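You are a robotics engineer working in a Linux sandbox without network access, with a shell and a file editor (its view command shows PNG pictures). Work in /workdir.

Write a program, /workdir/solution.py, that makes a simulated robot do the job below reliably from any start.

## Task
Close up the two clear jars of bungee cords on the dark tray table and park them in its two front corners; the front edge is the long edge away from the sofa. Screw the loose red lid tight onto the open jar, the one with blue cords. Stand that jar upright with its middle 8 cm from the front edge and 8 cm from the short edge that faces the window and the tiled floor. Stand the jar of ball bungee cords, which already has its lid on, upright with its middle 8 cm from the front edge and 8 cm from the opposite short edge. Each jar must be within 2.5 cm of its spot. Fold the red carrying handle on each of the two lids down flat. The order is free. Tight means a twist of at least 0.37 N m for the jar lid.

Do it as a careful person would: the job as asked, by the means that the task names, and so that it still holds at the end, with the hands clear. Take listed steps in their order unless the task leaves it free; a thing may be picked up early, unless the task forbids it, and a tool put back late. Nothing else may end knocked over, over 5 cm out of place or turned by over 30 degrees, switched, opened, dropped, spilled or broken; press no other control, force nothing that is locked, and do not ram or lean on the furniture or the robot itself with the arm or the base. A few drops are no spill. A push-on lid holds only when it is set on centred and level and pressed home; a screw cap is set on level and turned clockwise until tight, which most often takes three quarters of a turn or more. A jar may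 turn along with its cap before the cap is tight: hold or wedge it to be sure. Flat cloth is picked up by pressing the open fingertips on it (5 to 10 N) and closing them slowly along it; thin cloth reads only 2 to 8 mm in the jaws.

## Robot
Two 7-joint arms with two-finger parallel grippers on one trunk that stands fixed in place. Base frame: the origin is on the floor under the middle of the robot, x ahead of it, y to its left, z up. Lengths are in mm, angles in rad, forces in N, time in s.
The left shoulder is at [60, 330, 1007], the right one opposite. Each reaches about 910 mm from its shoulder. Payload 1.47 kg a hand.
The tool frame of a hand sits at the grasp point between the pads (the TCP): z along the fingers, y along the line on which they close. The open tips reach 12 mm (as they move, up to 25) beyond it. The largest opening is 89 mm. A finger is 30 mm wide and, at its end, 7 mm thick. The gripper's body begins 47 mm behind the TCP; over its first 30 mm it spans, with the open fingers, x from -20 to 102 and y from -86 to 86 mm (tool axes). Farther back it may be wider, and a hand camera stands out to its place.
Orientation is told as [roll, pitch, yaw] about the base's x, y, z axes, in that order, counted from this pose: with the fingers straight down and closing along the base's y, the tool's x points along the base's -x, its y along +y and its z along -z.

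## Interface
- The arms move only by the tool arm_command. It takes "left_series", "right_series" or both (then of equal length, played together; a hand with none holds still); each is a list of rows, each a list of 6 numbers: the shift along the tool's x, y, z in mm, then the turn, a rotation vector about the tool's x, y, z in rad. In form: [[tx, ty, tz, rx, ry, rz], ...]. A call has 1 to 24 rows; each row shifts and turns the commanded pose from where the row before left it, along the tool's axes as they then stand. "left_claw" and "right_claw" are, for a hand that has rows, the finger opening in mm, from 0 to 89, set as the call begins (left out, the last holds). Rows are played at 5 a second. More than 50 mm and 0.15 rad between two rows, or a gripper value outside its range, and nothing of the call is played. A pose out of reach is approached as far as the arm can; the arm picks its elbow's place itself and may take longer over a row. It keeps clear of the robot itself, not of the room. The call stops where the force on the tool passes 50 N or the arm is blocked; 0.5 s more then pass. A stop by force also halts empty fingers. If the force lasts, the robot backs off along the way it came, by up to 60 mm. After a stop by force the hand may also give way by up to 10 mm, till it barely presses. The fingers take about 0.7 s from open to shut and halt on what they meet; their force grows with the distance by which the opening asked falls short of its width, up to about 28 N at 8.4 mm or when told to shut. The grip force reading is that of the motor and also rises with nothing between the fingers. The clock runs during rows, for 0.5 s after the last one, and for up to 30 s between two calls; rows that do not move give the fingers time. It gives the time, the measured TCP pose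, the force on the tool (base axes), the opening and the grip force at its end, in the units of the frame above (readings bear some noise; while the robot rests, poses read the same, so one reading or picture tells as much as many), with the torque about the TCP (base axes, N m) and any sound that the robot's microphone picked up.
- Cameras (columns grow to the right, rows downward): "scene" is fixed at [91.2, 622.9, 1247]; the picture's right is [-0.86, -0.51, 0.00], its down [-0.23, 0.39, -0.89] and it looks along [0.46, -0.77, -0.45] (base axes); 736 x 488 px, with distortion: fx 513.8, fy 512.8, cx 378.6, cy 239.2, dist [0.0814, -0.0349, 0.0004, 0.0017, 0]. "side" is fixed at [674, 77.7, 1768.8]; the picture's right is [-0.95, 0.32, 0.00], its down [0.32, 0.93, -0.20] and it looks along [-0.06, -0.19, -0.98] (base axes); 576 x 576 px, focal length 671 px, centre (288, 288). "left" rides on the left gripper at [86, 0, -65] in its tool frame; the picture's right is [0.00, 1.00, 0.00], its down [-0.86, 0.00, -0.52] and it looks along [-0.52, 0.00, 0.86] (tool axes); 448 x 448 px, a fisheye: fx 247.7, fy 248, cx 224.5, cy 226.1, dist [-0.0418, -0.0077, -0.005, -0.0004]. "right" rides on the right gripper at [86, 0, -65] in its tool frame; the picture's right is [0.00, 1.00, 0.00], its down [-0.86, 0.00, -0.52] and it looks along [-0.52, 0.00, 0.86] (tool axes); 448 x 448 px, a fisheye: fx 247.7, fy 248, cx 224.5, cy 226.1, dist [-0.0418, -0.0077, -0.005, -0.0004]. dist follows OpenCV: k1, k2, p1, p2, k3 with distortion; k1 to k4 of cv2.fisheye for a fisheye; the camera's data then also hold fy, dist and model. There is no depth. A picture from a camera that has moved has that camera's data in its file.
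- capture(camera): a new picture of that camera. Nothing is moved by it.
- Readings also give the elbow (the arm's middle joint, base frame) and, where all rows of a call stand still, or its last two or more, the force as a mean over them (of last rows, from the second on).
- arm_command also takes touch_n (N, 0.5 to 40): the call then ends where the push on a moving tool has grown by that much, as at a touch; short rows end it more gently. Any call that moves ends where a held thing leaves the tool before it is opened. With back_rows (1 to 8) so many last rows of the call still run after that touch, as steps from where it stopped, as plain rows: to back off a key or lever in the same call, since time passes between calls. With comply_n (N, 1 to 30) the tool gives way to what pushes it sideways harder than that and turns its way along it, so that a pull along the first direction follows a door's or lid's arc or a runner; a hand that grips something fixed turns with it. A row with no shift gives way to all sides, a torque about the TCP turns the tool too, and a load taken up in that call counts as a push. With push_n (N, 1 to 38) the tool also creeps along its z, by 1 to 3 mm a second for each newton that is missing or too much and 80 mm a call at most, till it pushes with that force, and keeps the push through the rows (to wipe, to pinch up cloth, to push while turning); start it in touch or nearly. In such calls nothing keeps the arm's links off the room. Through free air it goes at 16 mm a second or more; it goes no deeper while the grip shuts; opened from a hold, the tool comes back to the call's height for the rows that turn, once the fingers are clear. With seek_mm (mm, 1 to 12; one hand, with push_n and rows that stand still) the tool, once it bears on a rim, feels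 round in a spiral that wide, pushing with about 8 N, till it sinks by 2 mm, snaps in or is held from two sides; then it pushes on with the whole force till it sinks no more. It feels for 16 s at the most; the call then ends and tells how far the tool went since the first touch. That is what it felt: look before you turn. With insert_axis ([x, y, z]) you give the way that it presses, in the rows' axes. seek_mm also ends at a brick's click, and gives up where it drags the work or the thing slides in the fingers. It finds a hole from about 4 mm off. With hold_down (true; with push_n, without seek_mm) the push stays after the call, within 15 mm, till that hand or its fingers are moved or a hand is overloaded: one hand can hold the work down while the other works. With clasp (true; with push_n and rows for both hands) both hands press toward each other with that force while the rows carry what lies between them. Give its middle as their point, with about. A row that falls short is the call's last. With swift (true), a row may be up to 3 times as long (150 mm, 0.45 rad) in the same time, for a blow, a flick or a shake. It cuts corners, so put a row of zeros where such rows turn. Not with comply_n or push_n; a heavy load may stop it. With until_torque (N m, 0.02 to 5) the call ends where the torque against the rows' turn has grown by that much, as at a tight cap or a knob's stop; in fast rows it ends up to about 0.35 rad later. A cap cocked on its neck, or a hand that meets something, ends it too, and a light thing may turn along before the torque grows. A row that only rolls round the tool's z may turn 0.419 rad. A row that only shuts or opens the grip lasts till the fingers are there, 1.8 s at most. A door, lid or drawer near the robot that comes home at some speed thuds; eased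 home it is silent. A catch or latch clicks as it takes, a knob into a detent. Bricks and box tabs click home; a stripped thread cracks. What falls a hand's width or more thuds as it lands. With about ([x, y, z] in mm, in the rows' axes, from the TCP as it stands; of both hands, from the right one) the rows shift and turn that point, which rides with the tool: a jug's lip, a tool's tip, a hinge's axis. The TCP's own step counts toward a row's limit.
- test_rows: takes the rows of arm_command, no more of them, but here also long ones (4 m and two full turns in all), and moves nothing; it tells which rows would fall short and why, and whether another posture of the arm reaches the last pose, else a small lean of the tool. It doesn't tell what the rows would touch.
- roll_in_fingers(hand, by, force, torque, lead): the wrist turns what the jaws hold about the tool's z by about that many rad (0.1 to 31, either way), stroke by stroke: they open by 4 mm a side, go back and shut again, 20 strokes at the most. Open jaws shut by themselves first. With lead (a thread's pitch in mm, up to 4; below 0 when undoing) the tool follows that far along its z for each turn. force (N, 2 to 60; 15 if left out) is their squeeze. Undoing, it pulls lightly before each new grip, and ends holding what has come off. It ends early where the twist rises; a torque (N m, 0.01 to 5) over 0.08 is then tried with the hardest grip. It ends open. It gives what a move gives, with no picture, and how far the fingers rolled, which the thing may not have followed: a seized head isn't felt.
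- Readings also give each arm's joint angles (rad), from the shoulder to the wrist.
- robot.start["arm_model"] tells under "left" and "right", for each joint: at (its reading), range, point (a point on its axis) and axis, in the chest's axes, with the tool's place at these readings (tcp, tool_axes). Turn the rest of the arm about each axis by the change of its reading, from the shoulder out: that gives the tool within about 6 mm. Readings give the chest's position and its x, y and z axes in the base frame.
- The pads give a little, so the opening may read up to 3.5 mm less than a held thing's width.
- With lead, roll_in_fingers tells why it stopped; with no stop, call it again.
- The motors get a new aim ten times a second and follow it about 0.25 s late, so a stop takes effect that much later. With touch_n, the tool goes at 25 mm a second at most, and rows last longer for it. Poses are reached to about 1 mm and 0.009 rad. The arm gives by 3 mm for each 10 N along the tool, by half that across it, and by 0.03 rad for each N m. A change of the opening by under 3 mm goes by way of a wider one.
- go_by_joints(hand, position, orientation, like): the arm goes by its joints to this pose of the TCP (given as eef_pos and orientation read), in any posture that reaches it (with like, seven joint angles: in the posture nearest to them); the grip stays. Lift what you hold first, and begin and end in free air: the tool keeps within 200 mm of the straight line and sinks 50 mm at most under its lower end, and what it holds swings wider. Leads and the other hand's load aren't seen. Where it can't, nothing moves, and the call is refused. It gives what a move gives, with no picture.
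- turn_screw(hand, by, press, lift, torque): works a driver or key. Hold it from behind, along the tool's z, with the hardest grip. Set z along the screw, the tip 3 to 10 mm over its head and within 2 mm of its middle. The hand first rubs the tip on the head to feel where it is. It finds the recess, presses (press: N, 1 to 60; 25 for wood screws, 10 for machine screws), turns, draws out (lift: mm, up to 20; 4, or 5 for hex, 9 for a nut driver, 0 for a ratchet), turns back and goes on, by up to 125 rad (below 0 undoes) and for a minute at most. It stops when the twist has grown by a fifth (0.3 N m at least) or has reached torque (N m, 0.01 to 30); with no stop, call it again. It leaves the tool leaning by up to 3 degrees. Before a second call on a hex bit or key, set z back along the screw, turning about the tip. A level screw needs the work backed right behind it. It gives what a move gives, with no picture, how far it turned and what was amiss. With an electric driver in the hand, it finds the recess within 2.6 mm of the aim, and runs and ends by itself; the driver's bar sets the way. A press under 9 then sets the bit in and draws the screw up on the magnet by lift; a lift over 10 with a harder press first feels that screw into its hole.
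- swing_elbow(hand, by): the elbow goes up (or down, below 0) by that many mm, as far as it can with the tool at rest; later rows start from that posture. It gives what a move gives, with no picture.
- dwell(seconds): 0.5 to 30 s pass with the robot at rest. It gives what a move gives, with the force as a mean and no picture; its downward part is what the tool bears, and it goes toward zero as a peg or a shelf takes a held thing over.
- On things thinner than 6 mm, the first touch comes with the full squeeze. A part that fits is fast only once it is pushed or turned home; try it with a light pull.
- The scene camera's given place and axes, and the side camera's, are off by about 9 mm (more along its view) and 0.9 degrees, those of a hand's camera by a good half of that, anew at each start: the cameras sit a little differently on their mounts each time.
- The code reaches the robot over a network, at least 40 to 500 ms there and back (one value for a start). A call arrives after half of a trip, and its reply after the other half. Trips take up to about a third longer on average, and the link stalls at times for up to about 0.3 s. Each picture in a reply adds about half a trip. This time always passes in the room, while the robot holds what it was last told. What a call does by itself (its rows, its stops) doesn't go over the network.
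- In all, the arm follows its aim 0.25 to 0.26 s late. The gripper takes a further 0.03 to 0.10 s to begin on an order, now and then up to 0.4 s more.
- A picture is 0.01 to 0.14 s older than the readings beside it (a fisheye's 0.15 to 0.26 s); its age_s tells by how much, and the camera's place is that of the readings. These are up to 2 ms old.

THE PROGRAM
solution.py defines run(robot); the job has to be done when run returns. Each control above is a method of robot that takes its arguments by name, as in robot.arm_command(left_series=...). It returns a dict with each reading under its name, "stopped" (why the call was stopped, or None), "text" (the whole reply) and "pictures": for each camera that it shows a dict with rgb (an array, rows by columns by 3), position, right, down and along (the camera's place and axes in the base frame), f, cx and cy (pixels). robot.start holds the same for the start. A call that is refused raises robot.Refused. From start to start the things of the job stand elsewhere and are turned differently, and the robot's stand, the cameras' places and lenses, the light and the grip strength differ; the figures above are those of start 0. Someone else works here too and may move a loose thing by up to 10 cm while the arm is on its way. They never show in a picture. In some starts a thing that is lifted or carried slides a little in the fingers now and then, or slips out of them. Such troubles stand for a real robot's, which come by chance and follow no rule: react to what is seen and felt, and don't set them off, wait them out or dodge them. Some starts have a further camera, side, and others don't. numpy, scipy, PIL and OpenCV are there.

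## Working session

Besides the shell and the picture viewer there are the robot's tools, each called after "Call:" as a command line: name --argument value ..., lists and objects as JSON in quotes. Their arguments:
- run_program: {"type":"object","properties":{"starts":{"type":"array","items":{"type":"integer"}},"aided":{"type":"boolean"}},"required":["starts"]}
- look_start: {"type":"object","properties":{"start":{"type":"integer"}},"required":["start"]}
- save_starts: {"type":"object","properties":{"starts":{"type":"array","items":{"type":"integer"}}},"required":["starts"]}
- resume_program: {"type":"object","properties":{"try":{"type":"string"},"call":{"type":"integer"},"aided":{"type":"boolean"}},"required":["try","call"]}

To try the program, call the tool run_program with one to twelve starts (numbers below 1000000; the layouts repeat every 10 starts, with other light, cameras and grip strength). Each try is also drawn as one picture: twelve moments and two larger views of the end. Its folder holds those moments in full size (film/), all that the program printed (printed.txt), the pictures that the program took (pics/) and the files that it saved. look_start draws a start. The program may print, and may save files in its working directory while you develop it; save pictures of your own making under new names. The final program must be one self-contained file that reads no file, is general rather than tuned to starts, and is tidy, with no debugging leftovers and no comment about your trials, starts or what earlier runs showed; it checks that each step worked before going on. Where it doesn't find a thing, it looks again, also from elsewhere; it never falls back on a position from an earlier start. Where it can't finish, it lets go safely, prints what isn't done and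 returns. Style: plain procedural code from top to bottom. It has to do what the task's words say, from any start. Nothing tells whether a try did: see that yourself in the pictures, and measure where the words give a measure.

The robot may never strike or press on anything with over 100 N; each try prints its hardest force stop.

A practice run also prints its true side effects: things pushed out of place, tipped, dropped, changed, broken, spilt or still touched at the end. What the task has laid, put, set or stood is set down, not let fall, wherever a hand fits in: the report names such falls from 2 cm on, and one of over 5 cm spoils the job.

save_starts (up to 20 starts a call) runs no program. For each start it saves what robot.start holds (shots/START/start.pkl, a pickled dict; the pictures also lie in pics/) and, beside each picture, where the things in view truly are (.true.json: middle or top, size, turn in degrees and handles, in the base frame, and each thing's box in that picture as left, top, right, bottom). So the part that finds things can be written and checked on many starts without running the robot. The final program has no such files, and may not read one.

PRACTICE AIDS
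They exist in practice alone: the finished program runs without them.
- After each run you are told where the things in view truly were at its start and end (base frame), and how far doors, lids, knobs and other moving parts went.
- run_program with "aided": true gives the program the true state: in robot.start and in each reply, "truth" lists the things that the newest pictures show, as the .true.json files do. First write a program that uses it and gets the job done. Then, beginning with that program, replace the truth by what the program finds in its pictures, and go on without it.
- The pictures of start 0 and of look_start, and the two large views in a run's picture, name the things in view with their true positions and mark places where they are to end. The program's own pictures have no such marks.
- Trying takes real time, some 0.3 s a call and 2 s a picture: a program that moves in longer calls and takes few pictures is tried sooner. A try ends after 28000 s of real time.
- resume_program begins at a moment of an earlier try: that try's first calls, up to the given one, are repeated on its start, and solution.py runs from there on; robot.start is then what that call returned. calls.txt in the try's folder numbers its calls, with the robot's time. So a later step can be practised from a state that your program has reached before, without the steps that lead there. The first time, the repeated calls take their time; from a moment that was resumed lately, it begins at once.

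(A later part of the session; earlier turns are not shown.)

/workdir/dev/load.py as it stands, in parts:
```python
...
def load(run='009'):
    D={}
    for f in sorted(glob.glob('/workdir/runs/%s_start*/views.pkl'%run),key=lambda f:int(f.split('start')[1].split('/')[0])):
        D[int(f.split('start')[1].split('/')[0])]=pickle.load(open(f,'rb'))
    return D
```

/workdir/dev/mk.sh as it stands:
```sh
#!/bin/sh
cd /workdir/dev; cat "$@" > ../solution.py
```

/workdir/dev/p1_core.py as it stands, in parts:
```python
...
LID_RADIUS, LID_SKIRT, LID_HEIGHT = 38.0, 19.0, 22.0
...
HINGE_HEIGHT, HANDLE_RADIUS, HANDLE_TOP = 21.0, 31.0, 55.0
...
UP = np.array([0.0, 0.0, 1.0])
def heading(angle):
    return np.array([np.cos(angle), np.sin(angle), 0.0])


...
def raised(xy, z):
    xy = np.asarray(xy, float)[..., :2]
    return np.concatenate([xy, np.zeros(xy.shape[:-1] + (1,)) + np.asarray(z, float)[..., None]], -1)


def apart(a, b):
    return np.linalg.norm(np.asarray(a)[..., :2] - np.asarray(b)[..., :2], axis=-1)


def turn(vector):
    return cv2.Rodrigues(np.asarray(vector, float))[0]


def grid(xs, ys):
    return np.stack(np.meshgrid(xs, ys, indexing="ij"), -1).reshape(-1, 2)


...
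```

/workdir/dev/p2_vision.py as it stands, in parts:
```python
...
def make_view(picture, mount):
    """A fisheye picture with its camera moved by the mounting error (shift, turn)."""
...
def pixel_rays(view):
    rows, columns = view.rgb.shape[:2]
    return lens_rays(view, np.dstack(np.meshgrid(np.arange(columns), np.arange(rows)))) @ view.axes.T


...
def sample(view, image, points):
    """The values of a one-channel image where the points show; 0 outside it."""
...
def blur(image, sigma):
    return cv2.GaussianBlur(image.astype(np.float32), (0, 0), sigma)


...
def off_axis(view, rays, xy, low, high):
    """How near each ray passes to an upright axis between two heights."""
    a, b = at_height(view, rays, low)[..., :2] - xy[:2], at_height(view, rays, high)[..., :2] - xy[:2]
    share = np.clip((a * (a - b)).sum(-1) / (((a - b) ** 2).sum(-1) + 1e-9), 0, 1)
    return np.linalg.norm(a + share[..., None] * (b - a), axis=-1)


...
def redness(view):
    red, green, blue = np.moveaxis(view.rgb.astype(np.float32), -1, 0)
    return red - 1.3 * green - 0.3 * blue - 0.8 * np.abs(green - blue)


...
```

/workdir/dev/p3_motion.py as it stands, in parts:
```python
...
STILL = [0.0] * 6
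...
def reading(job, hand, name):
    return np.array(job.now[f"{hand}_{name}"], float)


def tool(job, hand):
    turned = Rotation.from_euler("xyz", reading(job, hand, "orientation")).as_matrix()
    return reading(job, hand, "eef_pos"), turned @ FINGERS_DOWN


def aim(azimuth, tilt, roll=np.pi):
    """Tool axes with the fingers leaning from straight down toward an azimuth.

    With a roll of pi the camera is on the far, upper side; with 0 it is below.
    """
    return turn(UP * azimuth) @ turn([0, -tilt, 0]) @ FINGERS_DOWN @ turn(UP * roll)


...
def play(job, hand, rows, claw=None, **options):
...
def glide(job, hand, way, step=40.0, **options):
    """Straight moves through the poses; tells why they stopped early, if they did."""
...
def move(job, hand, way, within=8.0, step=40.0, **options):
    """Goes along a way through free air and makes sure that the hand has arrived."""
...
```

```bash
cd /workdir/dev; cat > x1.py <<'E'


def run(robot):
    np.set_printoptions(precision=1, suppress=True, linewidth=200)
    job = SimpleNamespace(robot=robot, now=robot.start)
    h = "left"
    p0, R0 = tool(job, h)
    az = np.arctan2(R0[1, 0], R0[0, 0]); R0 = aim(az, 0)
    centre = np.array([589., 120, 895 - 21])
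    u, v = R0[:, 1], R0[:, 0]
    print(u, v, tool(job, "right")[0], reading(job, "right", "orientation") * 57.3)
    def st(): return "%s F%s T%s" % ((tool(job, h)[0] + 21 * tool(job, h)[1][:, 2] - centre) @ np.c_[u, v, UP], reading(job, h, "wrist_force") @ np.c_[u, v, UP], (100 * reading(job, h, "wrist_torque") @ np.c_[u, v]).round())
    for eu in (-3, -1, 1, 3):
        out = []
        for ev in (-2, 0, 2, 4):
            mouth = centre + eu * u + ev * v + 4 * UP
            move(job, h, [(mouth - 21 * R0[:, 2], R0)], within=1.2, step=15)
            play(job, h, [STILL] * 9, push_n=5); out.append(st())
            glide(job, h, [(raised(tool(job, h)[0], 901), R0)], step=6)
        print(" | ".join(out))
    pickle = __import__("pickle")
    for c in ("left", "right", "scene"): robot.capture(camera=c)
    for th, eu, ev, dz in [(.2, 0, 0, 3), (.2, 0, 3, 3), (.2, 0, -3, 3)]:
        R = R0 @ turn([th, 0, 0])
        mouth = centre + (eu + 9) * u + ev * v + 10 * UP
        move(job, h, [(mouth - 21 * R[:, 2], R)], within=1.5, step=15)
        mouth = centre + (eu + 9) * u + ev * v + dz * UP
        move(job, h, [(mouth - 21 * R[:, 2], R)], within=1, step=3)
        print(th, eu, ev, st())
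        for k in range(4):
            play(job, h, [np.r_[R.T @ (-1.2 * u), 0, 0, 0].tolist()] * 3 + [STILL] * 3); print("    drag", st(), tool(job, "right")[0])
        play(job, h, [[0, 0, 0, -th / 8, 0, 0]] * 8 + [STILL] * 3, about=[0, 35, 21]); print("    level", st())
        play(job, h, [STILL] * 10, push_n=6); print("    push", st())
        glide(job, h, [(raised(tool(job, h)[0], 912), R0)], step=6)
E
./mk.sh p1_core.py p2_vision.py p3_motion.py x1.py
```

```text
(no output)
```

Call:
resume_program --try "012_start2" --call 74 --aided true

```text
start 2: the program ran to its end; ended at 314 s after 86 calls; force stops 0; side effects: jar is still touched; jar/cap is still touched; picture: runs/014_start2/film.png
truly, at the start (base frame, mm): blue-cord bungee jar middle [657.0, 176.0, 767.0], turned -90.0 degrees; tray table top [657.0, 50.0, 660.0], turned -90.0 degrees; blue-cord bungee jar handle middle [619.0, 296.0, 702.0], turned to 90.0 degrees (shut 0.0, open 100.0); ball bungee jar middle [687.0, -4.0, 767.0], turned -90.0 degrees; ball bungee jar handle middle [687.0, -5.0, 899.0], turned to 90.0 degrees (shut 0.0, open 100.0); jar lid middle [687.0, -4.0, 868.0], turned -90.0 degrees
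truly, at the end (base frame, mm): blue-cord bungee jar middle [589.0, 118.0, 768.0], turned -89.0 degrees; tray table top [657.0, 50.0, 660.0], turned -90.0 degrees; blue-cord bungee jar handle middle [586.0, 127.0, 929.0], turned to 90.0 degrees (shut 0.0, open 100.0); ball bungee jar middle [687.0, -4.0, 767.0], turned -90.0 degrees; ball bungee jar handle middle [687.0, -5.0, 899.0], turned to 90.0 degrees (shut 0.0, open 100.0); jar lid middle [587.0, 127.0, 898.0], turned -108.0 degrees; strapped blue-cord bungee bundle middle [589.0, 118.0, 754.0], turned 0.0 degrees; strapped ball bungee bundle middle [687.0, -4.0, 754.0], turned -58.0 degrees; jar lid middle [687.0, -4.0, 868.0], turned -90.0 degrees
truly, parts that move: blue-cord bungee jar handle turns from 0 (shut) to 100 (open) degrees: 90 at the start, 90 to 90 on the way, 90 at the end; ball bungee jar handle turns from 0 (shut) to 100 (open) degrees: 90 at the start, 90 to 90 on the way, 90 at the end
[-0.4 -0.9  0. ] [ 0.9 -0.4  0. ] [583.9 117.  797.8] [ -0.3 -73.4  23.6]
[-2.9 -1.5  0.2] F[-0.6 -1.2  5.9] T[  6. -10.] | [-3.2  1.1  0.2] F[-1.  -0.3  4.2] T[ -0. -13.] | [-3.4  3.   0.3] F[0.2 0.3 4. ] T[ 9. -9.] | [-2.7  4.2  0.1] F[0.4 0.4 5.2] T[ -2. -14.]
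[-1.1 -1.3  0.2] F[ 0.5 -1.5  4.9] T[ -9. -14.] | [0.4 0.9 0.4] F[-0.3 -1.2  5.4] T[  1. -16.] | [-0.9  2.2  0.4] F[-0.4 -1.4  5.5] T[  0. -14.] | [-0.6  5.   0.1] F[-0.2 -0.7  3.8] T[ -3. -14.]
[ 1.6 -1.4  0. ] F[ 0.7 -0.9  3.2] T[ 5. -9.] | [1.  1.1 0.3] F[ 0.2 -1.8  5.7] T[ -7. -14.] | [1.5 2.3 0.2] F[-0.  -1.6  5.5] T[-10. -10.] | [0.8 5.2 0.1] F[ 0.1 -1.8  5. ] T[ -6. -17.]
[ 3.5 -0.5  0. ] F[-0.1 -0.5  4. ] T[1. 0.] | [2.3 0.7 0.4] F[ 0.6 -1.5  3.9] T[0. 5.] | [2.7 2.6 0. ] F[ 0.4 -1.1  4.9] T[-10.   3.] | [3.  4.2 0.2] F[-0.7 -0.4  4.2] T[-10.  -6.]
0.2 0 0 [ 9.1 -0.4  3. ] F[ 0.2 -1.3  1. ] T[4. 1.]
    drag [ 5.4 -0.1  2.7] F[ 0.2  0.2 -0.1] T[0. 0.] [584.  116.7 797.8]
    drag [ 3.  -0.3  3.2] F[1.1 0.5 0.3] T[ 3. -3.] [583.9 117.  797.8]
    drag [1.  0.7 3.7] F[ 2.5  1.  -0.3] T[ 2. -6.] [584.  117.6 797.8]
    drag [-0.7  0.5  4.2] F[5.4 1.6 0. ] T[  4. -15.] [584.2 118.5 798.1]
    level [-1.4  1.1  0.5] F[ 5.3 -0.   5.3] T[  3. -12.]
    push [-1.5  1.1  0.5] F[ 5.3 -0.1  6.2] T[  2. -16.]
0.2 0 3 [9.6 3.1 2.9] F[ 0.4 -0.9 -0.6] T[-0. -2.]
    drag [5.5 3.3 2.8] F[-0.3  0.3  0.3] T[-2.  1.] [584.  116.5 797.9]
    drag [3.3 3.6 2.7] F[ 1.1 -2.2  2. ] T[-13.  -5.] [584.2 116.7 797.9]
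    drag [0.8 3.2 3.2] F[ 3.4 -1.1  0.9] T[ -4. -14.] [584.7 117.6 798.1]
    drag [-1.   2.2  3.2] F[ 5.8 -1.5  1.8] T[ -4. -17.] [584.9 118.5 798.2]
    level [-1.8  3.2  0.4] F[ 6.9 -4.1  6.4] T[-13. -16.]
    push [-1.9  2.9  0.4] F[ 6.4 -1.8  5.2] T[ -8. -11.]
0.2 0 -3 [ 9.2 -3.8  3.3] F[0.9 1.3 0.9] T[ 2. -2.]
    drag [ 5.8 -3.6  4. ] F[2.1 1.3 2.4] T[  8. -11.] [584.1 117.3 798.3]
    drag [ 3.1 -3.5  4.9] F[4.  1.6 2. ] T[ 10. -13.] [583.7 117.8 797.9]
    drag [ 1.1 -2.9  5.8] F[3.1 2.1 2.6] T[ 10. -19.] [583.6 118.1 797.9]
    drag [-1.1 -2.4  6.1] F[5.8 1.9 1.9] T[ 12. -22.] [584.  119.2 798.2]
    level [-1.4 -2.2  0.8] F[6.7 1.5 5. ] T[ 15. -21.]
    push [-1.2 -1.8  0.5] F[5.8 0.9 6.2] T[ 17. -26.]
```

```bash
cd /workdir/dev; cat > x1.py <<'E'


def run(robot):
    np.set_printoptions(precision=1, suppress=True, linewidth=200)
    job = SimpleNamespace(robot=robot, now=robot.start)
    h = "left"
    p0, R0 = tool(job, h)
    az = np.arctan2(R0[1, 0], R0[0, 0]); R0 = aim(az, 0)
    u, v = R0[:, 1], R0[:, 0]
    centre = np.array([589., 120, 895 - 21]) + 1.7 * u + .5 * v
    def st(): return "%s F%s T%s" % ((tool(job, h)[0] + 21 * tool(job, h)[1][:, 2] - centre) @ np.c_[u, v, UP], reading(job, h, "wrist_force") @ np.c_[u, v, UP], (100 * reading(job, h, "wrist_torque") @ np.c_[u, v]).round())
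    def down(): return tool(job, h)[0][2] < 892
    def up():
        glide(job, h, [(raised(tool(job, h)[0], 904), tool(job, h)[1])], step=6)
    for eu, ev in [(0, 0), (1.5, 0), (0, -1.5), (-2, 2)]:
        mouth = centre + eu * u + ev * v + 4 * UP
        move(job, h, [(mouth - 21 * R0[:, 2], R0)], within=1.2, step=15)
        play(job, h, [STILL] * 5, push_n=4); a = st()
        play(job, h, [[0, 0, 0, 0, 0, -.06]] * 14 + [STILL] * 3, push_n=4); print("A", eu, ev, a, "|", st(), down())
        up()
    for th, eu, ev, spin in [(.12, 0, 0, 0), (.12, 0, 2.5, 0), (.12, 0, -2.5, 0), (.12, 0, 0, 1), (.12, 0, 2.5, 1), (.12, 0, -2.5, 1)]:
        R = R0 @ turn([th, 0, 0])
        mouth = centre + (eu + 7) * u + ev * v + 8 * UP
        move(job, h, [(mouth - 21 * R[:, 2], R)], within=1.5, step=15)
        play(job, h, [STILL] * 5, push_n=2); a = st()
        play(job, h, [np.r_[R.T @ (-1.2 * u), 0, 0, 0].tolist()] * 9, push_n=2); b = st()
        play(job, h, [[0, 0, 0, 0, 0, s * spin * .06] for s in [-1] * 5 + [1] * 5] + [STILL] * 3, push_n=7); c = st()
        play(job, h, [[0, 0, 0, -th / 10, 0, s * spin * .06] for s in [-1, -1, 1, 1, 1, 1, -1, -1, -1, 1]] + [STILL] * 5, about=[0, 0, 21], push_n=7)
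        print("B", th, eu, ev, spin, a, "|", b, "|", c, "|", st(), down())
        up()
E
./mk.sh p1_core.py p2_vision.py p3_motion.py x1.py
```

```text
(no output)
```

Call:
resume_program --try "012_start2" --call 74 --aided true

```text
start 2: the program ran to its end; ended at 300 s after 58 calls; force stops 0; side effects: jar is still touched; jar/cap is still touched; picture: runs/015_start2/film.png
truly, at the start (base frame, mm): blue-cord bungee jar middle [657.0, 176.0, 767.0], turned -90.0 degrees; tray table top [657.0, 50.0, 660.0], turned -90.0 degrees; blue-cord bungee jar handle middle [619.0, 296.0, 702.0], turned to 90.0 degrees (shut 0.0, open 100.0); ball bungee jar middle [687.0, -4.0, 767.0], turned -90.0 degrees; ball bungee jar handle middle [687.0, -5.0, 899.0], turned to 90.0 degrees (shut 0.0, open 100.0); jar lid middle [687.0, -4.0, 868.0], turned -90.0 degrees
truly, at the end (base frame, mm): blue-cord bungee jar middle [591.0, 122.0, 778.0], turned -83.0 degrees; tray table top [657.0, 50.0, 660.0], turned -90.0 degrees; blue-cord bungee jar handle middle [587.0, 122.0, 913.0], turned to 90.0 degrees (shut 0.0, open 100.0); ball bungee jar middle [687.0, -4.0, 767.0], turned -90.0 degrees; ball bungee jar handle middle [687.0, -5.0, 899.0], turned to 90.0 degrees (shut 0.0, open 100.0); jar lid middle [589.0, 122.0, 882.0], turned -96.0 degrees; strapped blue-cord bungee bundle middle [592.0, 122.0, 764.0], turned 7.0 degrees; jar lid middle [687.0, -4.0, 868.0], turned -90.0 degrees; strapped ball bungee bundle middle [687.0, -4.0, 754.0], turned -58.0 degrees
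truly, parts that move: blue-cord bungee jar handle turns from 0 (shut) to 100 (open) degrees: 90 at the start, 90 to 90 on the way, 90 at the end; ball bungee jar handle turns from 0 (shut) to 100 (open) degrees: 90 at the start, 90 to 90 on the way, 90 at the end
A 0 0 [0.9 0.2 0.3] F[-0.  -1.3  4.1] T[ 9. -6.] | [0.2 1.3 0.3] F[0.8 1.1 3.6] T[ 6. 10.] False
A 1.5 0 [1.9 0.4 0.1] F[-0.  -1.5  5. ] T[-1.  3.] | [2.9 1.1 0.2] F[ 1.3 -0.1  4.9] T[13. 14.] False
A 0 -1.5 [ 0.1 -0.8  0.2] F[ 1.6 -1.   4.8] T[  7. -14.] | [ 1.3 -0.2  0.1] F[ 0.9 -0.1  3.9] T[15. -3.] False
A -2 2 [-2.   2.3  0.2] F[-1.1 -2.5  3.7] T[-11. -15.] | [-2.5  2.6  0. ] F[ 0.1 -1.4  6.2] T[ -9. -11.] False
B 0.12 0 0 0 [ 6.7 -0.8  2.4] F[-0.6  0.1  0.5] T[ 1. -1.] | [-1.8  0.2  0.8] F[3.9 1.2 1.8] T[ 6. -7.] | [-1.9  0.4 -0.6] F[ 4.5 -0.3  6.6] T[-18.  -7.] | [-2.   1.2  0.3] F[ 4.1 -1.2  6.9] T[-4.  0.] False
B 0.12 0 2.5 0 [4.8 2.3 3.1] F[0.3 0.  0.2] T[3. 0.] | [-2.   2.   1.7] F[ 5.8 -1.4  1.4] T[ -5. -13.] | [-2.5  2.3 -0.1] F[ 4.2 -2.3  5.6] T[-19. -17.] | [-3.5  3.3  0.6] F[ 5.3 -2.2  7.1] T[ 8. 12.] False
B 0.12 0 -2.5 0 [ 7.2 -3.3  3. ] F[ 0.1  0.1 -0.5] T[-1. -2.] | [-1.  -1.9  2.8] F[3.6 2.4 1. ] T[  9. -17.] | [-2.3 -0.4  0.3] F[3.1 2.7 5.7] T[15. -8.] | [-2.9 -1.2  0.2] F[4.3 2.1 6.8] T[-4. -1.] False
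B 0.12 0 0 1 [ 6.8 -0.7  3.3] F[-0.6 -0.1  0.2] T[ 0. -1.] | [-2.2  0.2  0.3] F[3.6 2.1 2.1] T[  9. -10.] | [-2.4  1.8 -5.1] F[5.4 2.4 6.7] T[  6. -21.] | [-2.7  1.8 -7.6] F[4.1 3.2 8. ] T[  2. -20.] True
B 0.12 0 2.5 1 [6.9 2.5 3.1] F[ 0.1  0.2 -0.5] T[ 2. -1.] | [-1.3  2.5 -1.7] F[ 4.1 -0.3  1. ] T[ -2. -11.] | [ -2.3   3.4 -10.9] F[ 5.5 -0.9  7. ] T[  1. -41.] | [ -3.    3.1 -14.3] F[ 5.2 -1.8  7.8] T[-13. -16.] True
B 0.12 0 -2.5 1 [ 8.6  0.1 -6.7] F[ -2.2  -2.1 -12.9] T[ 9. -9.] | [  5.2   2.  -12.1] F[ 6.  -6.4  0. ] T[-35. -43.] | [  3.4   3.9 -12.4] F[ 5.8 -5.   5.4] T[-25. -14.] | [ -1.3   5.1 -13.5] F[ 1.5 -1.9  7. ] T[-35.  44.] True
```

```bash
cd /workdir/dev; cat > x1.py <<'E'


def run(robot):
    np.set_printoptions(precision=1, suppress=True, linewidth=200)
    job = SimpleNamespace(robot=robot, now=robot.start)
    h = "left"
    p0, R00 = tool(job, h)
    az = np.arctan2(R00[1, 0], R00[0, 0])
    centre = raised(p0, 895 - 21)
    def st(): return "%s F%s" % ((tool(job, h)[0] + 21 * tool(job, h)[1][:, 2] - centre) @ np.c_[u, v, UP], reading(job, h, "wrist_force") @ np.c_[u, v, UP])
    for k, (eu, ev) in enumerate([(0, 0), (0, 3), (0, -3), (3, 0), (-3, 0), (3, 3), (-3, -3), (0, 0), (2, -2), (-2, 2)]):
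        th = .11
        R0 = aim(az + .13 * k - .6, 0); u, v = R0[:, 1], R0[:, 0]
        def pose(along, height, tilt, spin):
            R = R0 @ turn([tilt, 0, 0]) @ turn(-spin * UP)
            return centre + (eu + along) * u + ev * v + height * UP - 21 * R[:, 2], R
        move(job, h, [pose(7, 8, th, 0)], within=1.5, step=15)
        play(job, h, [STILL] * 5 + [[0, -1.2, 0, 0, 0, 0]] * 10, push_n=2); a = st()
        play(job, h, [[0, 0, 0, 0, 0, -.06]] * 10, push_n=6); b = st()
        back = tool(job, h)[1].T @ (-v * np.sign(1))
        rows = []; R = tool(job, h)[1]
        for n in range(8):
            w = R.T @ (-th / 8 * v) + [0, 0, -.06]
            rows.append(np.r_[R.T @ (.55 * u), w].tolist()); R = R @ turn(w)
        play(job, h, rows + [STILL] * 6, about=[0, 0, 21], push_n=6)
        print(eu, ev, a, "|", b, "|", st(), tool(job, h)[1][:2, 2] * 57, tool(job, h)[0][2] < 886, reading(job, h, "grip_width"))
        glide(job, h, [(raised(tool(job, h)[0], 904), tool(job, h)[1])], step=6)
        if reading(job, h, "wrist_force")[2] < -5: print("stuck"); break
E
./mk.sh p1_core.py p2_vision.py p3_motion.py x1.py
```

```text
(no output)
```

Call:
resume_program --try "012_start2" --call 74 --aided true

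```text
start 2: the program ran to its end; ended at 174 s after 5 calls; force stops 0; side effects: jar is still touched; jar/cap is still touched; picture: runs/016_start2/film.png
truly, at the start (base frame, mm): blue-cord bungee jar middle [657.0, 176.0, 767.0], turned -90.0 degrees; tray table top [657.0, 50.0, 660.0], turned -90.0 degrees; blue-cord bungee jar handle middle [619.0, 296.0, 702.0], turned to 90.0 degrees (shut 0.0, open 100.0); ball bungee jar middle [687.0, -4.0, 767.0], turned -90.0 degrees; ball bungee jar handle middle [687.0, -5.0, 899.0], turned to 90.0 degrees (shut 0.0, open 100.0); jar lid middle [687.0, -4.0, 868.0], turned -90.0 degrees
truly, at the end (base frame, mm): blue-cord bungee jar middle [595.0, 124.0, 772.0], turned -63.0 degrees; tray table top [657.0, 50.0, 660.0], turned -90.0 degrees; blue-cord bungee jar handle middle [588.0, 123.0, 914.0], turned to 90.0 degrees (shut 0.0, open 100.0); ball bungee jar middle [687.0, -4.0, 767.0], turned -90.0 degrees; ball bungee jar handle middle [687.0, -5.0, 899.0], turned to 90.0 degrees (shut 0.0, open 100.0); jar lid middle [591.0, 124.0, 883.0], turned -84.0 degrees; strapped blue-cord bungee bundle middle [595.0, 124.0, 758.0], turned 27.0 degrees; jar lid middle [687.0, -4.0, 868.0], turned -90.0 degrees; strapped ball bungee bundle middle [687.0, -4.0, 754.0], turned -58.0 degrees
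truly, parts that move: blue-cord bungee jar handle turns from 0 (shut) to 100 (open) degrees: 90 at the start, 90 to 90 on the way, 90 at the end; ball bungee jar handle turns from 0 (shut) to 100 (open) degrees: 90 at the start, 90 to 90 on the way, 90 at the end
0 0 [-2.   1.2  0.1] F[6.  0.2 2.1] | [-3.6  1.4 -5.8] F[4.4 1.6 4.1] | [-6.2  0.5 -6.7] F[-3.9 -0.5  5.4] [0.3 0.1] False 76.5
stuck
```

```bash
cd /workdir/dev; python3 - <<'E'
import pickle,numpy as np,re
for s in (7,0,2,6):
    V=pickle.load(open('../runs/012_start%d/views.pkl'%s,'rb'))
    for v in V:
        if 'hold_for_work' in v['stack'] and 'grip_jar' not in v['stack'] and v['n']<16 or 'grip_lid' in v['stack'] and 'sight' not in v['stack'] or (v['stack'][-1]=='see_handle' and v['n']<20):
            T=v['truth']; j=T['blue-cord bungee jar']; h=T['blue-cord bungee jar handle']; n=v['now']
            print(s,v['n'],v['stack'][-1],'jar',j.get('turn_deg',j.get('turn',j.get('yaw'))),'hinge %.0f'%np.degrees(np.arctan2(h['axis'][1],h['axis'][0])),'L yaw %.1f R yaw %.1f'%(57.3*n['left_orientation'][2],57.3*n['right_orientation'][2]),'wR',n['right_grip_width'])
print(j)
E
for s in 7 0 2 6; do grep -B1 seek_mm ../runs/012_start$s/log.txt | cut -c1-190; done; grep -h "left_claw': 0.0" ../runs/012_start0/log.txt | cut -c1-130|head -6; ls ../runs/012_start7; head -c 600 ../runs/012_start7/calls.txt
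```

```text
7 14 sight jar -75.0 hinge -178 L yaw 147.7 R yaw 60.3 wR 67.1
7 16 grip_lid jar -75.0 hinge -178 L yaw 164.0 R yaw 60.2 wR 67.1
7 17 see_handle jar -75.0 hinge 172 L yaw 101.6 R yaw 59.2 wR 67.1
7 18 see_handle jar -75.0 hinge 172 L yaw -166.6 R yaw 59.4 wR 67.1
7 19 see_handle jar -75.0 hinge 172 L yaw 101.7 R yaw 59.6 wR 67.1
0 14 sight jar -71.0 hinge -178 L yaw 146.4 R yaw 59.3 wR 68.2
0 16 grip_lid jar -71.0 hinge -178 L yaw 161.1 R yaw 59.2 wR 68.2
0 18 grip_lid jar -71.0 hinge -179 L yaw 161.0 R yaw 59.2 wR 68.2
0 19 see_handle jar -72.0 hinge 173 L yaw 100.8 R yaw 58.3 wR 68.2
2 14 sight jar -89.0 hinge -178 L yaw 158.1 R yaw 23.1 wR 69.0
2 16 grip_lid jar -89.0 hinge -178 L yaw 176.3 R yaw 23.1 wR 69.0
6 14 sight jar -60.0 hinge -178 L yaw 157.0 R yaw 76.5 wR 67.1
6 16 grip_lid jar -60.0 hinge -178 L yaw 170.2 R yaw 76.6 wR 67.1
6 18 grip_lid jar -60.0 hinge -177 L yaw 173.2 R yaw 76.6 wR 67.1
{'name': 'blue-cord bungee jar', 'centre': [638.0, 83.0, 768.0], 'size': [71.0, 71.0, 215.0], 'yaw': -60.0, 'tilt': 0, 'foot_top_z': [660.0, 875.0]}
  #79 t152 arm l 1  [586.1, -5.2, 901.3] F [-0.5, 0.0, -0.1] Tz -0.01 w 73.6 q [ 0.3  0.6  0.3  1.4 -0.2  1.2  0.1] 
  #80 t165 arm l 4 {'push_n': 8.0, 'seek_mm': 7.0} [584.9, -3.7, 881.1] F [0.0, -0.1, 1.6] Tz 0.02 w 73.6 q [ 0.3  0.6  0.3  1.5 -0.2  1.1  0.1] stopped in row 4 (left hand): it sank and bea
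  #91 t170 arm l 1  [587.3, -19.0, 900.6] F [0.3, 0.1, 0.1] Tz 0.0 w 73.7 q [ 0.3  0.6  0.3  1.4 -0.2  1.2  0.1] 
  #92 t181 arm l 4 {'push_n': 8.0, 'seek_mm': 7.0} [587.1, -18.3, 880.0] F [-0.3, -1.0, 1.2] Tz 0.08 w 73.7 q [ 0.3  0.6  0.3  1.4 -0.2  1.1  0.1] stopped in row 4 (left hand): it sank and b
  #74 t164 arm l 1  [588.8, 118.6, 902.1] F [-0.3, 0.1, -0.7] Tz 0.02 w 76.0 q [ 0.2  0.4  0.2  1.7 -0.1  1.   0.1] 
  #75 t182 arm l 4 {'push_n': 8.0, 'seek_mm': 7.0} [591.7, 114.2, 894.9] F [-0.7, 7.6, 9.0] Tz -0.13 w 76.0 q [ 0.2  0.4  0.2  1.7 -0.1  1.   0.1] 
  #95 t178 arm l 3  [638.6, 82.0, 903.3] F [0.9, -0.4, 0.5] Tz 0.0 w 75.3 q [ 0.2  0.6  0.3  1.4 -0.2  1.2  0.1] 
  #96 t195 arm l 4 {'push_n': 8.0, 'seek_mm': 7.0} [641.7, 78.9, 895.8] F [-3.2, 1.8, 6.7] Tz 0.0 w 75.3 q [ 0.2  0.6  0.3  1.4 -0.2  1.1  0.1] 
    #72 t135 arm l 5 {'left_claw': 0.0} [729.8, 98.8, 680.5] F [0.1, -0.7, 2.2] Tz -0.02 w 74.6 q [ 0.2  1.1  0.2  1.2 -0.2  0.6  
    #88 t164 arm l 5 {'left_claw': 0.0} [656.0, 120.9, 679.2] F [1.0, -1.3, -0.6] Tz 0.01 w 73.7 q [ 0.2  1.   0.2  1.4 -0.3  0.7 
  #96 t190 arm l 5 {'left_claw': 0.0} [586.9, -20.1, 879.4] F [-0.2, -0.3, 2.0] Tz -0.07 w 75.9 q [ 0.5  0.6  0.1  1.4 -0.1  1.1  
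  #101 t204 arm l 5 {'left_claw': 0.0} [587.4, -19.8, 879.3] F [0.1, 0.6, 1.8] Tz 0.03 w 75.8 q [ 0.5  0.6  0.1  1.4 -0.   1.1  1.
  #106 t218 arm l 5 {'left_claw': 0.0} [587.2, -19.8, 879.0] F [0.8, -1.5, 3.0] Tz 0.0 w 75.6 q [ 0.6  0.6  0.   1.4 -0.   1.1  1.
    #123 t243 arm l 5 {'left_claw': 0.0} [587.3, -19.4, 944.8] F [-0.4, 0.9, -0.1] Tz -0.03 w 0.0 q [ 0.5  0.6  0.1  1.3 -0.1  1.3
calls.txt
film
film.png
log.txt
pics
printed.txt
solution.py
views.pkl
1 5.6 s go_by_joints
2 9.3 s go_by_joints
3 11.5 s go_by_joints
4 12.8 s dwell
5 13.0 s capture
6 15.9 s go_by_joints
7 17.1 s dwell
8 17.3 s capture
9 22.4 s go_by_joints
10 23.7 s dwell
11 23.9 s capture
12 27.1 s go_by_joints
13 28.3 s dwell
14 28.5 s capture
15 31.0 s go_by_joints
16 33.3 s go_by_joints
17 34.5 s dwell
18 34.7 s capture
19 37.7 s go_by_joints
20 38.9 s dwell
21 39.1 s capture
22 44.2 s go_by_joints
23 45.4 s dwell
24 45.6 s capture
25 48.9 s go_by_joints
26 50.1 s dwell
27 50.3 s capture
28 52.7 s go_by_joints
29 68.9 s arm_command
30 70.1 s dwell
31 70.3 s capture
32 73.0
```

```bash
cd /workdir/dev
python3 - <<'E'
import pickle,numpy as np,cv2
ims=[]
for s in (7,0):
    V=pickle.load(open('../runs/012_start%d/views.pkl'%s,'rb'))
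    ims+= [v['pic']['rgb'][90:400,70:380] for v in V if v['stack'][-1]=='see_handle']
ims=ims[:8]+ims[8:12]
rows=[np.hstack(ims[i:i+4]) for i in range(0,12,4)]
cv2.imwrite('../view/h.png',np.vstack(rows)[...,::-1])
E
```

```text
(no output)
```

View /workdir/view/h.png

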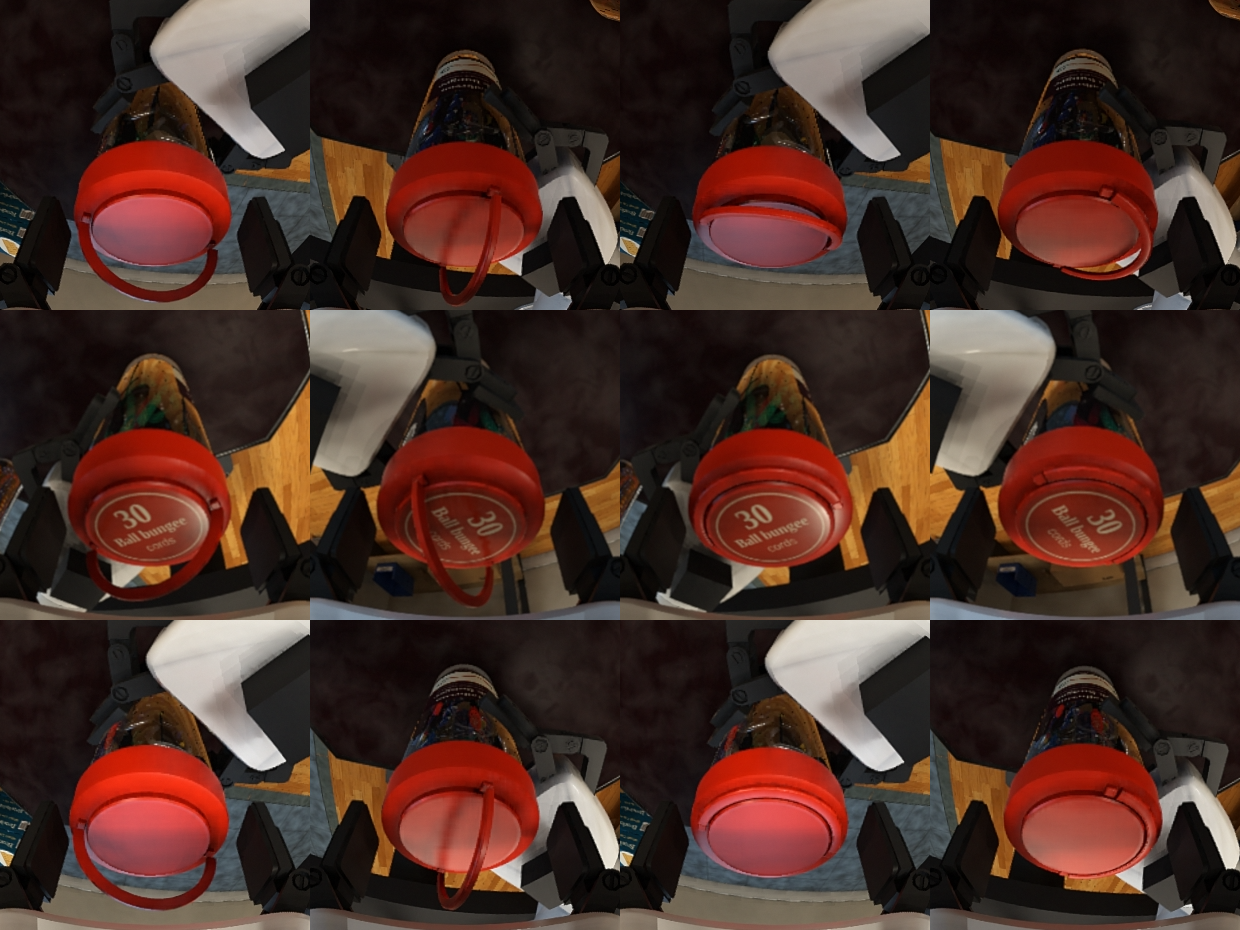

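```bash
cd /workdir/dev; cat >> p2_vision.py <<'E'


def find_handle(views, hinge):
    """The way a handle leans and its angle, from the red arch beyond the lid's outline.

    The angle is 0 where no arch shows.
    """
    options = grid(np.arange(72) * np.pi / 36, np.radians(np.arange(10, 91, 5)))
    along = np.linspace(0.1, np.pi - 0.1, 31)[:, None]
    arches = hinge + HANDLE_RADIUS * np.array([
        np.cos(along) * heading(toward + np.pi / 2)
        + np.sin(along) * (np.cos(angle) * heading(toward) + np.sin(angle) * UP) for toward, angle in options])
    score = 0
    for view in views:
        rays = pixel_rays(view)
        beyond = ((off_axis(view, rays, hinge, hinge[2] - HINGE_HEIGHT, hinge[2] - 3) > LID_RADIUS + 2.5)
                  & (off_axis(view, rays, hinge, hinge[2] - 3, hinge[2] + 3) > HANDLE_RADIUS + 6))
        red = blur((redness(view) > 14) & beyond, 3.0) / (blur(beyond, 3.0) + 1e-3)
        score = score + sample(view, beyond * (np.minimum(red, 0.7) - 0.25) / 0.45, arches).sum(1)
    toward, angle = options[score.argmax()]
    return toward, angle if score.max() > 3 else 0.0, score.max()
E
cat > /tmp/d.py <<'E'
exec(open('p1_core.py').read()+open('p2_vision.py').read())
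import pickle
for s in (7,0):
    V=[v for v in pickle.load(open('../runs/012_start%d/views.pkl'%s,'rb')) if v['stack'][-1]=='see_handle']
    for a,b in zip(V[::2],V[1::2]):
        p=np.array(a['now'][a['hand']+'_eef_pos'])
        t=min((t for n,t in a['truth'].items() if 'handle' in n),key=lambda t:apart(np.array(t['pivot']),p))
        f=np.cross(UP,t['axis']); out=[]
        for e in ([0,0,0],[2,0,0],[-2,0,0],[0,2,0],[0,-2,0],[0,0,2.5],[0,0,-2.5]):
            r=find_handle([make_view(v['pic'],v['mount']) for v in (a,b)],np.array(t['pivot'])+e)
            out.append('%4.0f %2.0f %4.1f'%(np.degrees(r[0]),np.degrees(r[1]),r[2]))
        print(s,a['n'],'true %4.0f %3.0f |'%(np.degrees(np.arctan2(f[1],f[0]))%360,t['now']),' | '.join(out))
E
python3 - < /tmp/d.py
```

```text
7 17 true  262  90 |   85 90 41.2 |  260 85 35.1 |   85 90 41.1 |  265 85 41.1 |   80 90 41.5 |  265 85 32.7 |   95 75 31.6
7 19 true  262  19 |  255 25 15.3 |  250 25 15.9 |  265 25 14.2 |  265 30 14.7 |  255 25 14.1 |  260 20 10.8 |  250 30 17.2
7 27 true    9  90 |   10 90 37.6 |  190 85 37.7 |   10 85 35.9 |   15 90 33.3 |   10 90 37.8 |   10 85 26.6 |  195 85 33.0
7 29 true    9  -0 |    0  0  0.0 |    0  0  0.0 |    0  0  0.0 |    0  0  0.0 |    0  0  0.0 |    0  0  0.0 |    0  0  0.0
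0 19 true  263  90 |   85 90 39.0 |   80 90 34.1 |  265 90 39.0 |  265 85 38.3 |   80 85 38.5 |  260 85 28.9 |   90 80 34.6
0 21 true  262  -0 |    0  0  0.0 |    0  0  0.0 |    0  0  0.0 |    0  0  0.0 |    0  0  0.0 |    0  0  0.0 |    0  0  0.0
0 29 true   33  90 |   35 90 37.9 |  215 85 37.7 |   30 90 37.6 |  215 85 37.7 |   35 90 37.5 |   35 90 27.2 |  165 70 36.4
0 31 true   33  -0 |    0  0  0.0 |    0  0  0.0 |    0  0  0.0 |    0  0  0.0 |    0  0  0.0 |    0  0  0.0 |    0  0  0.0
```

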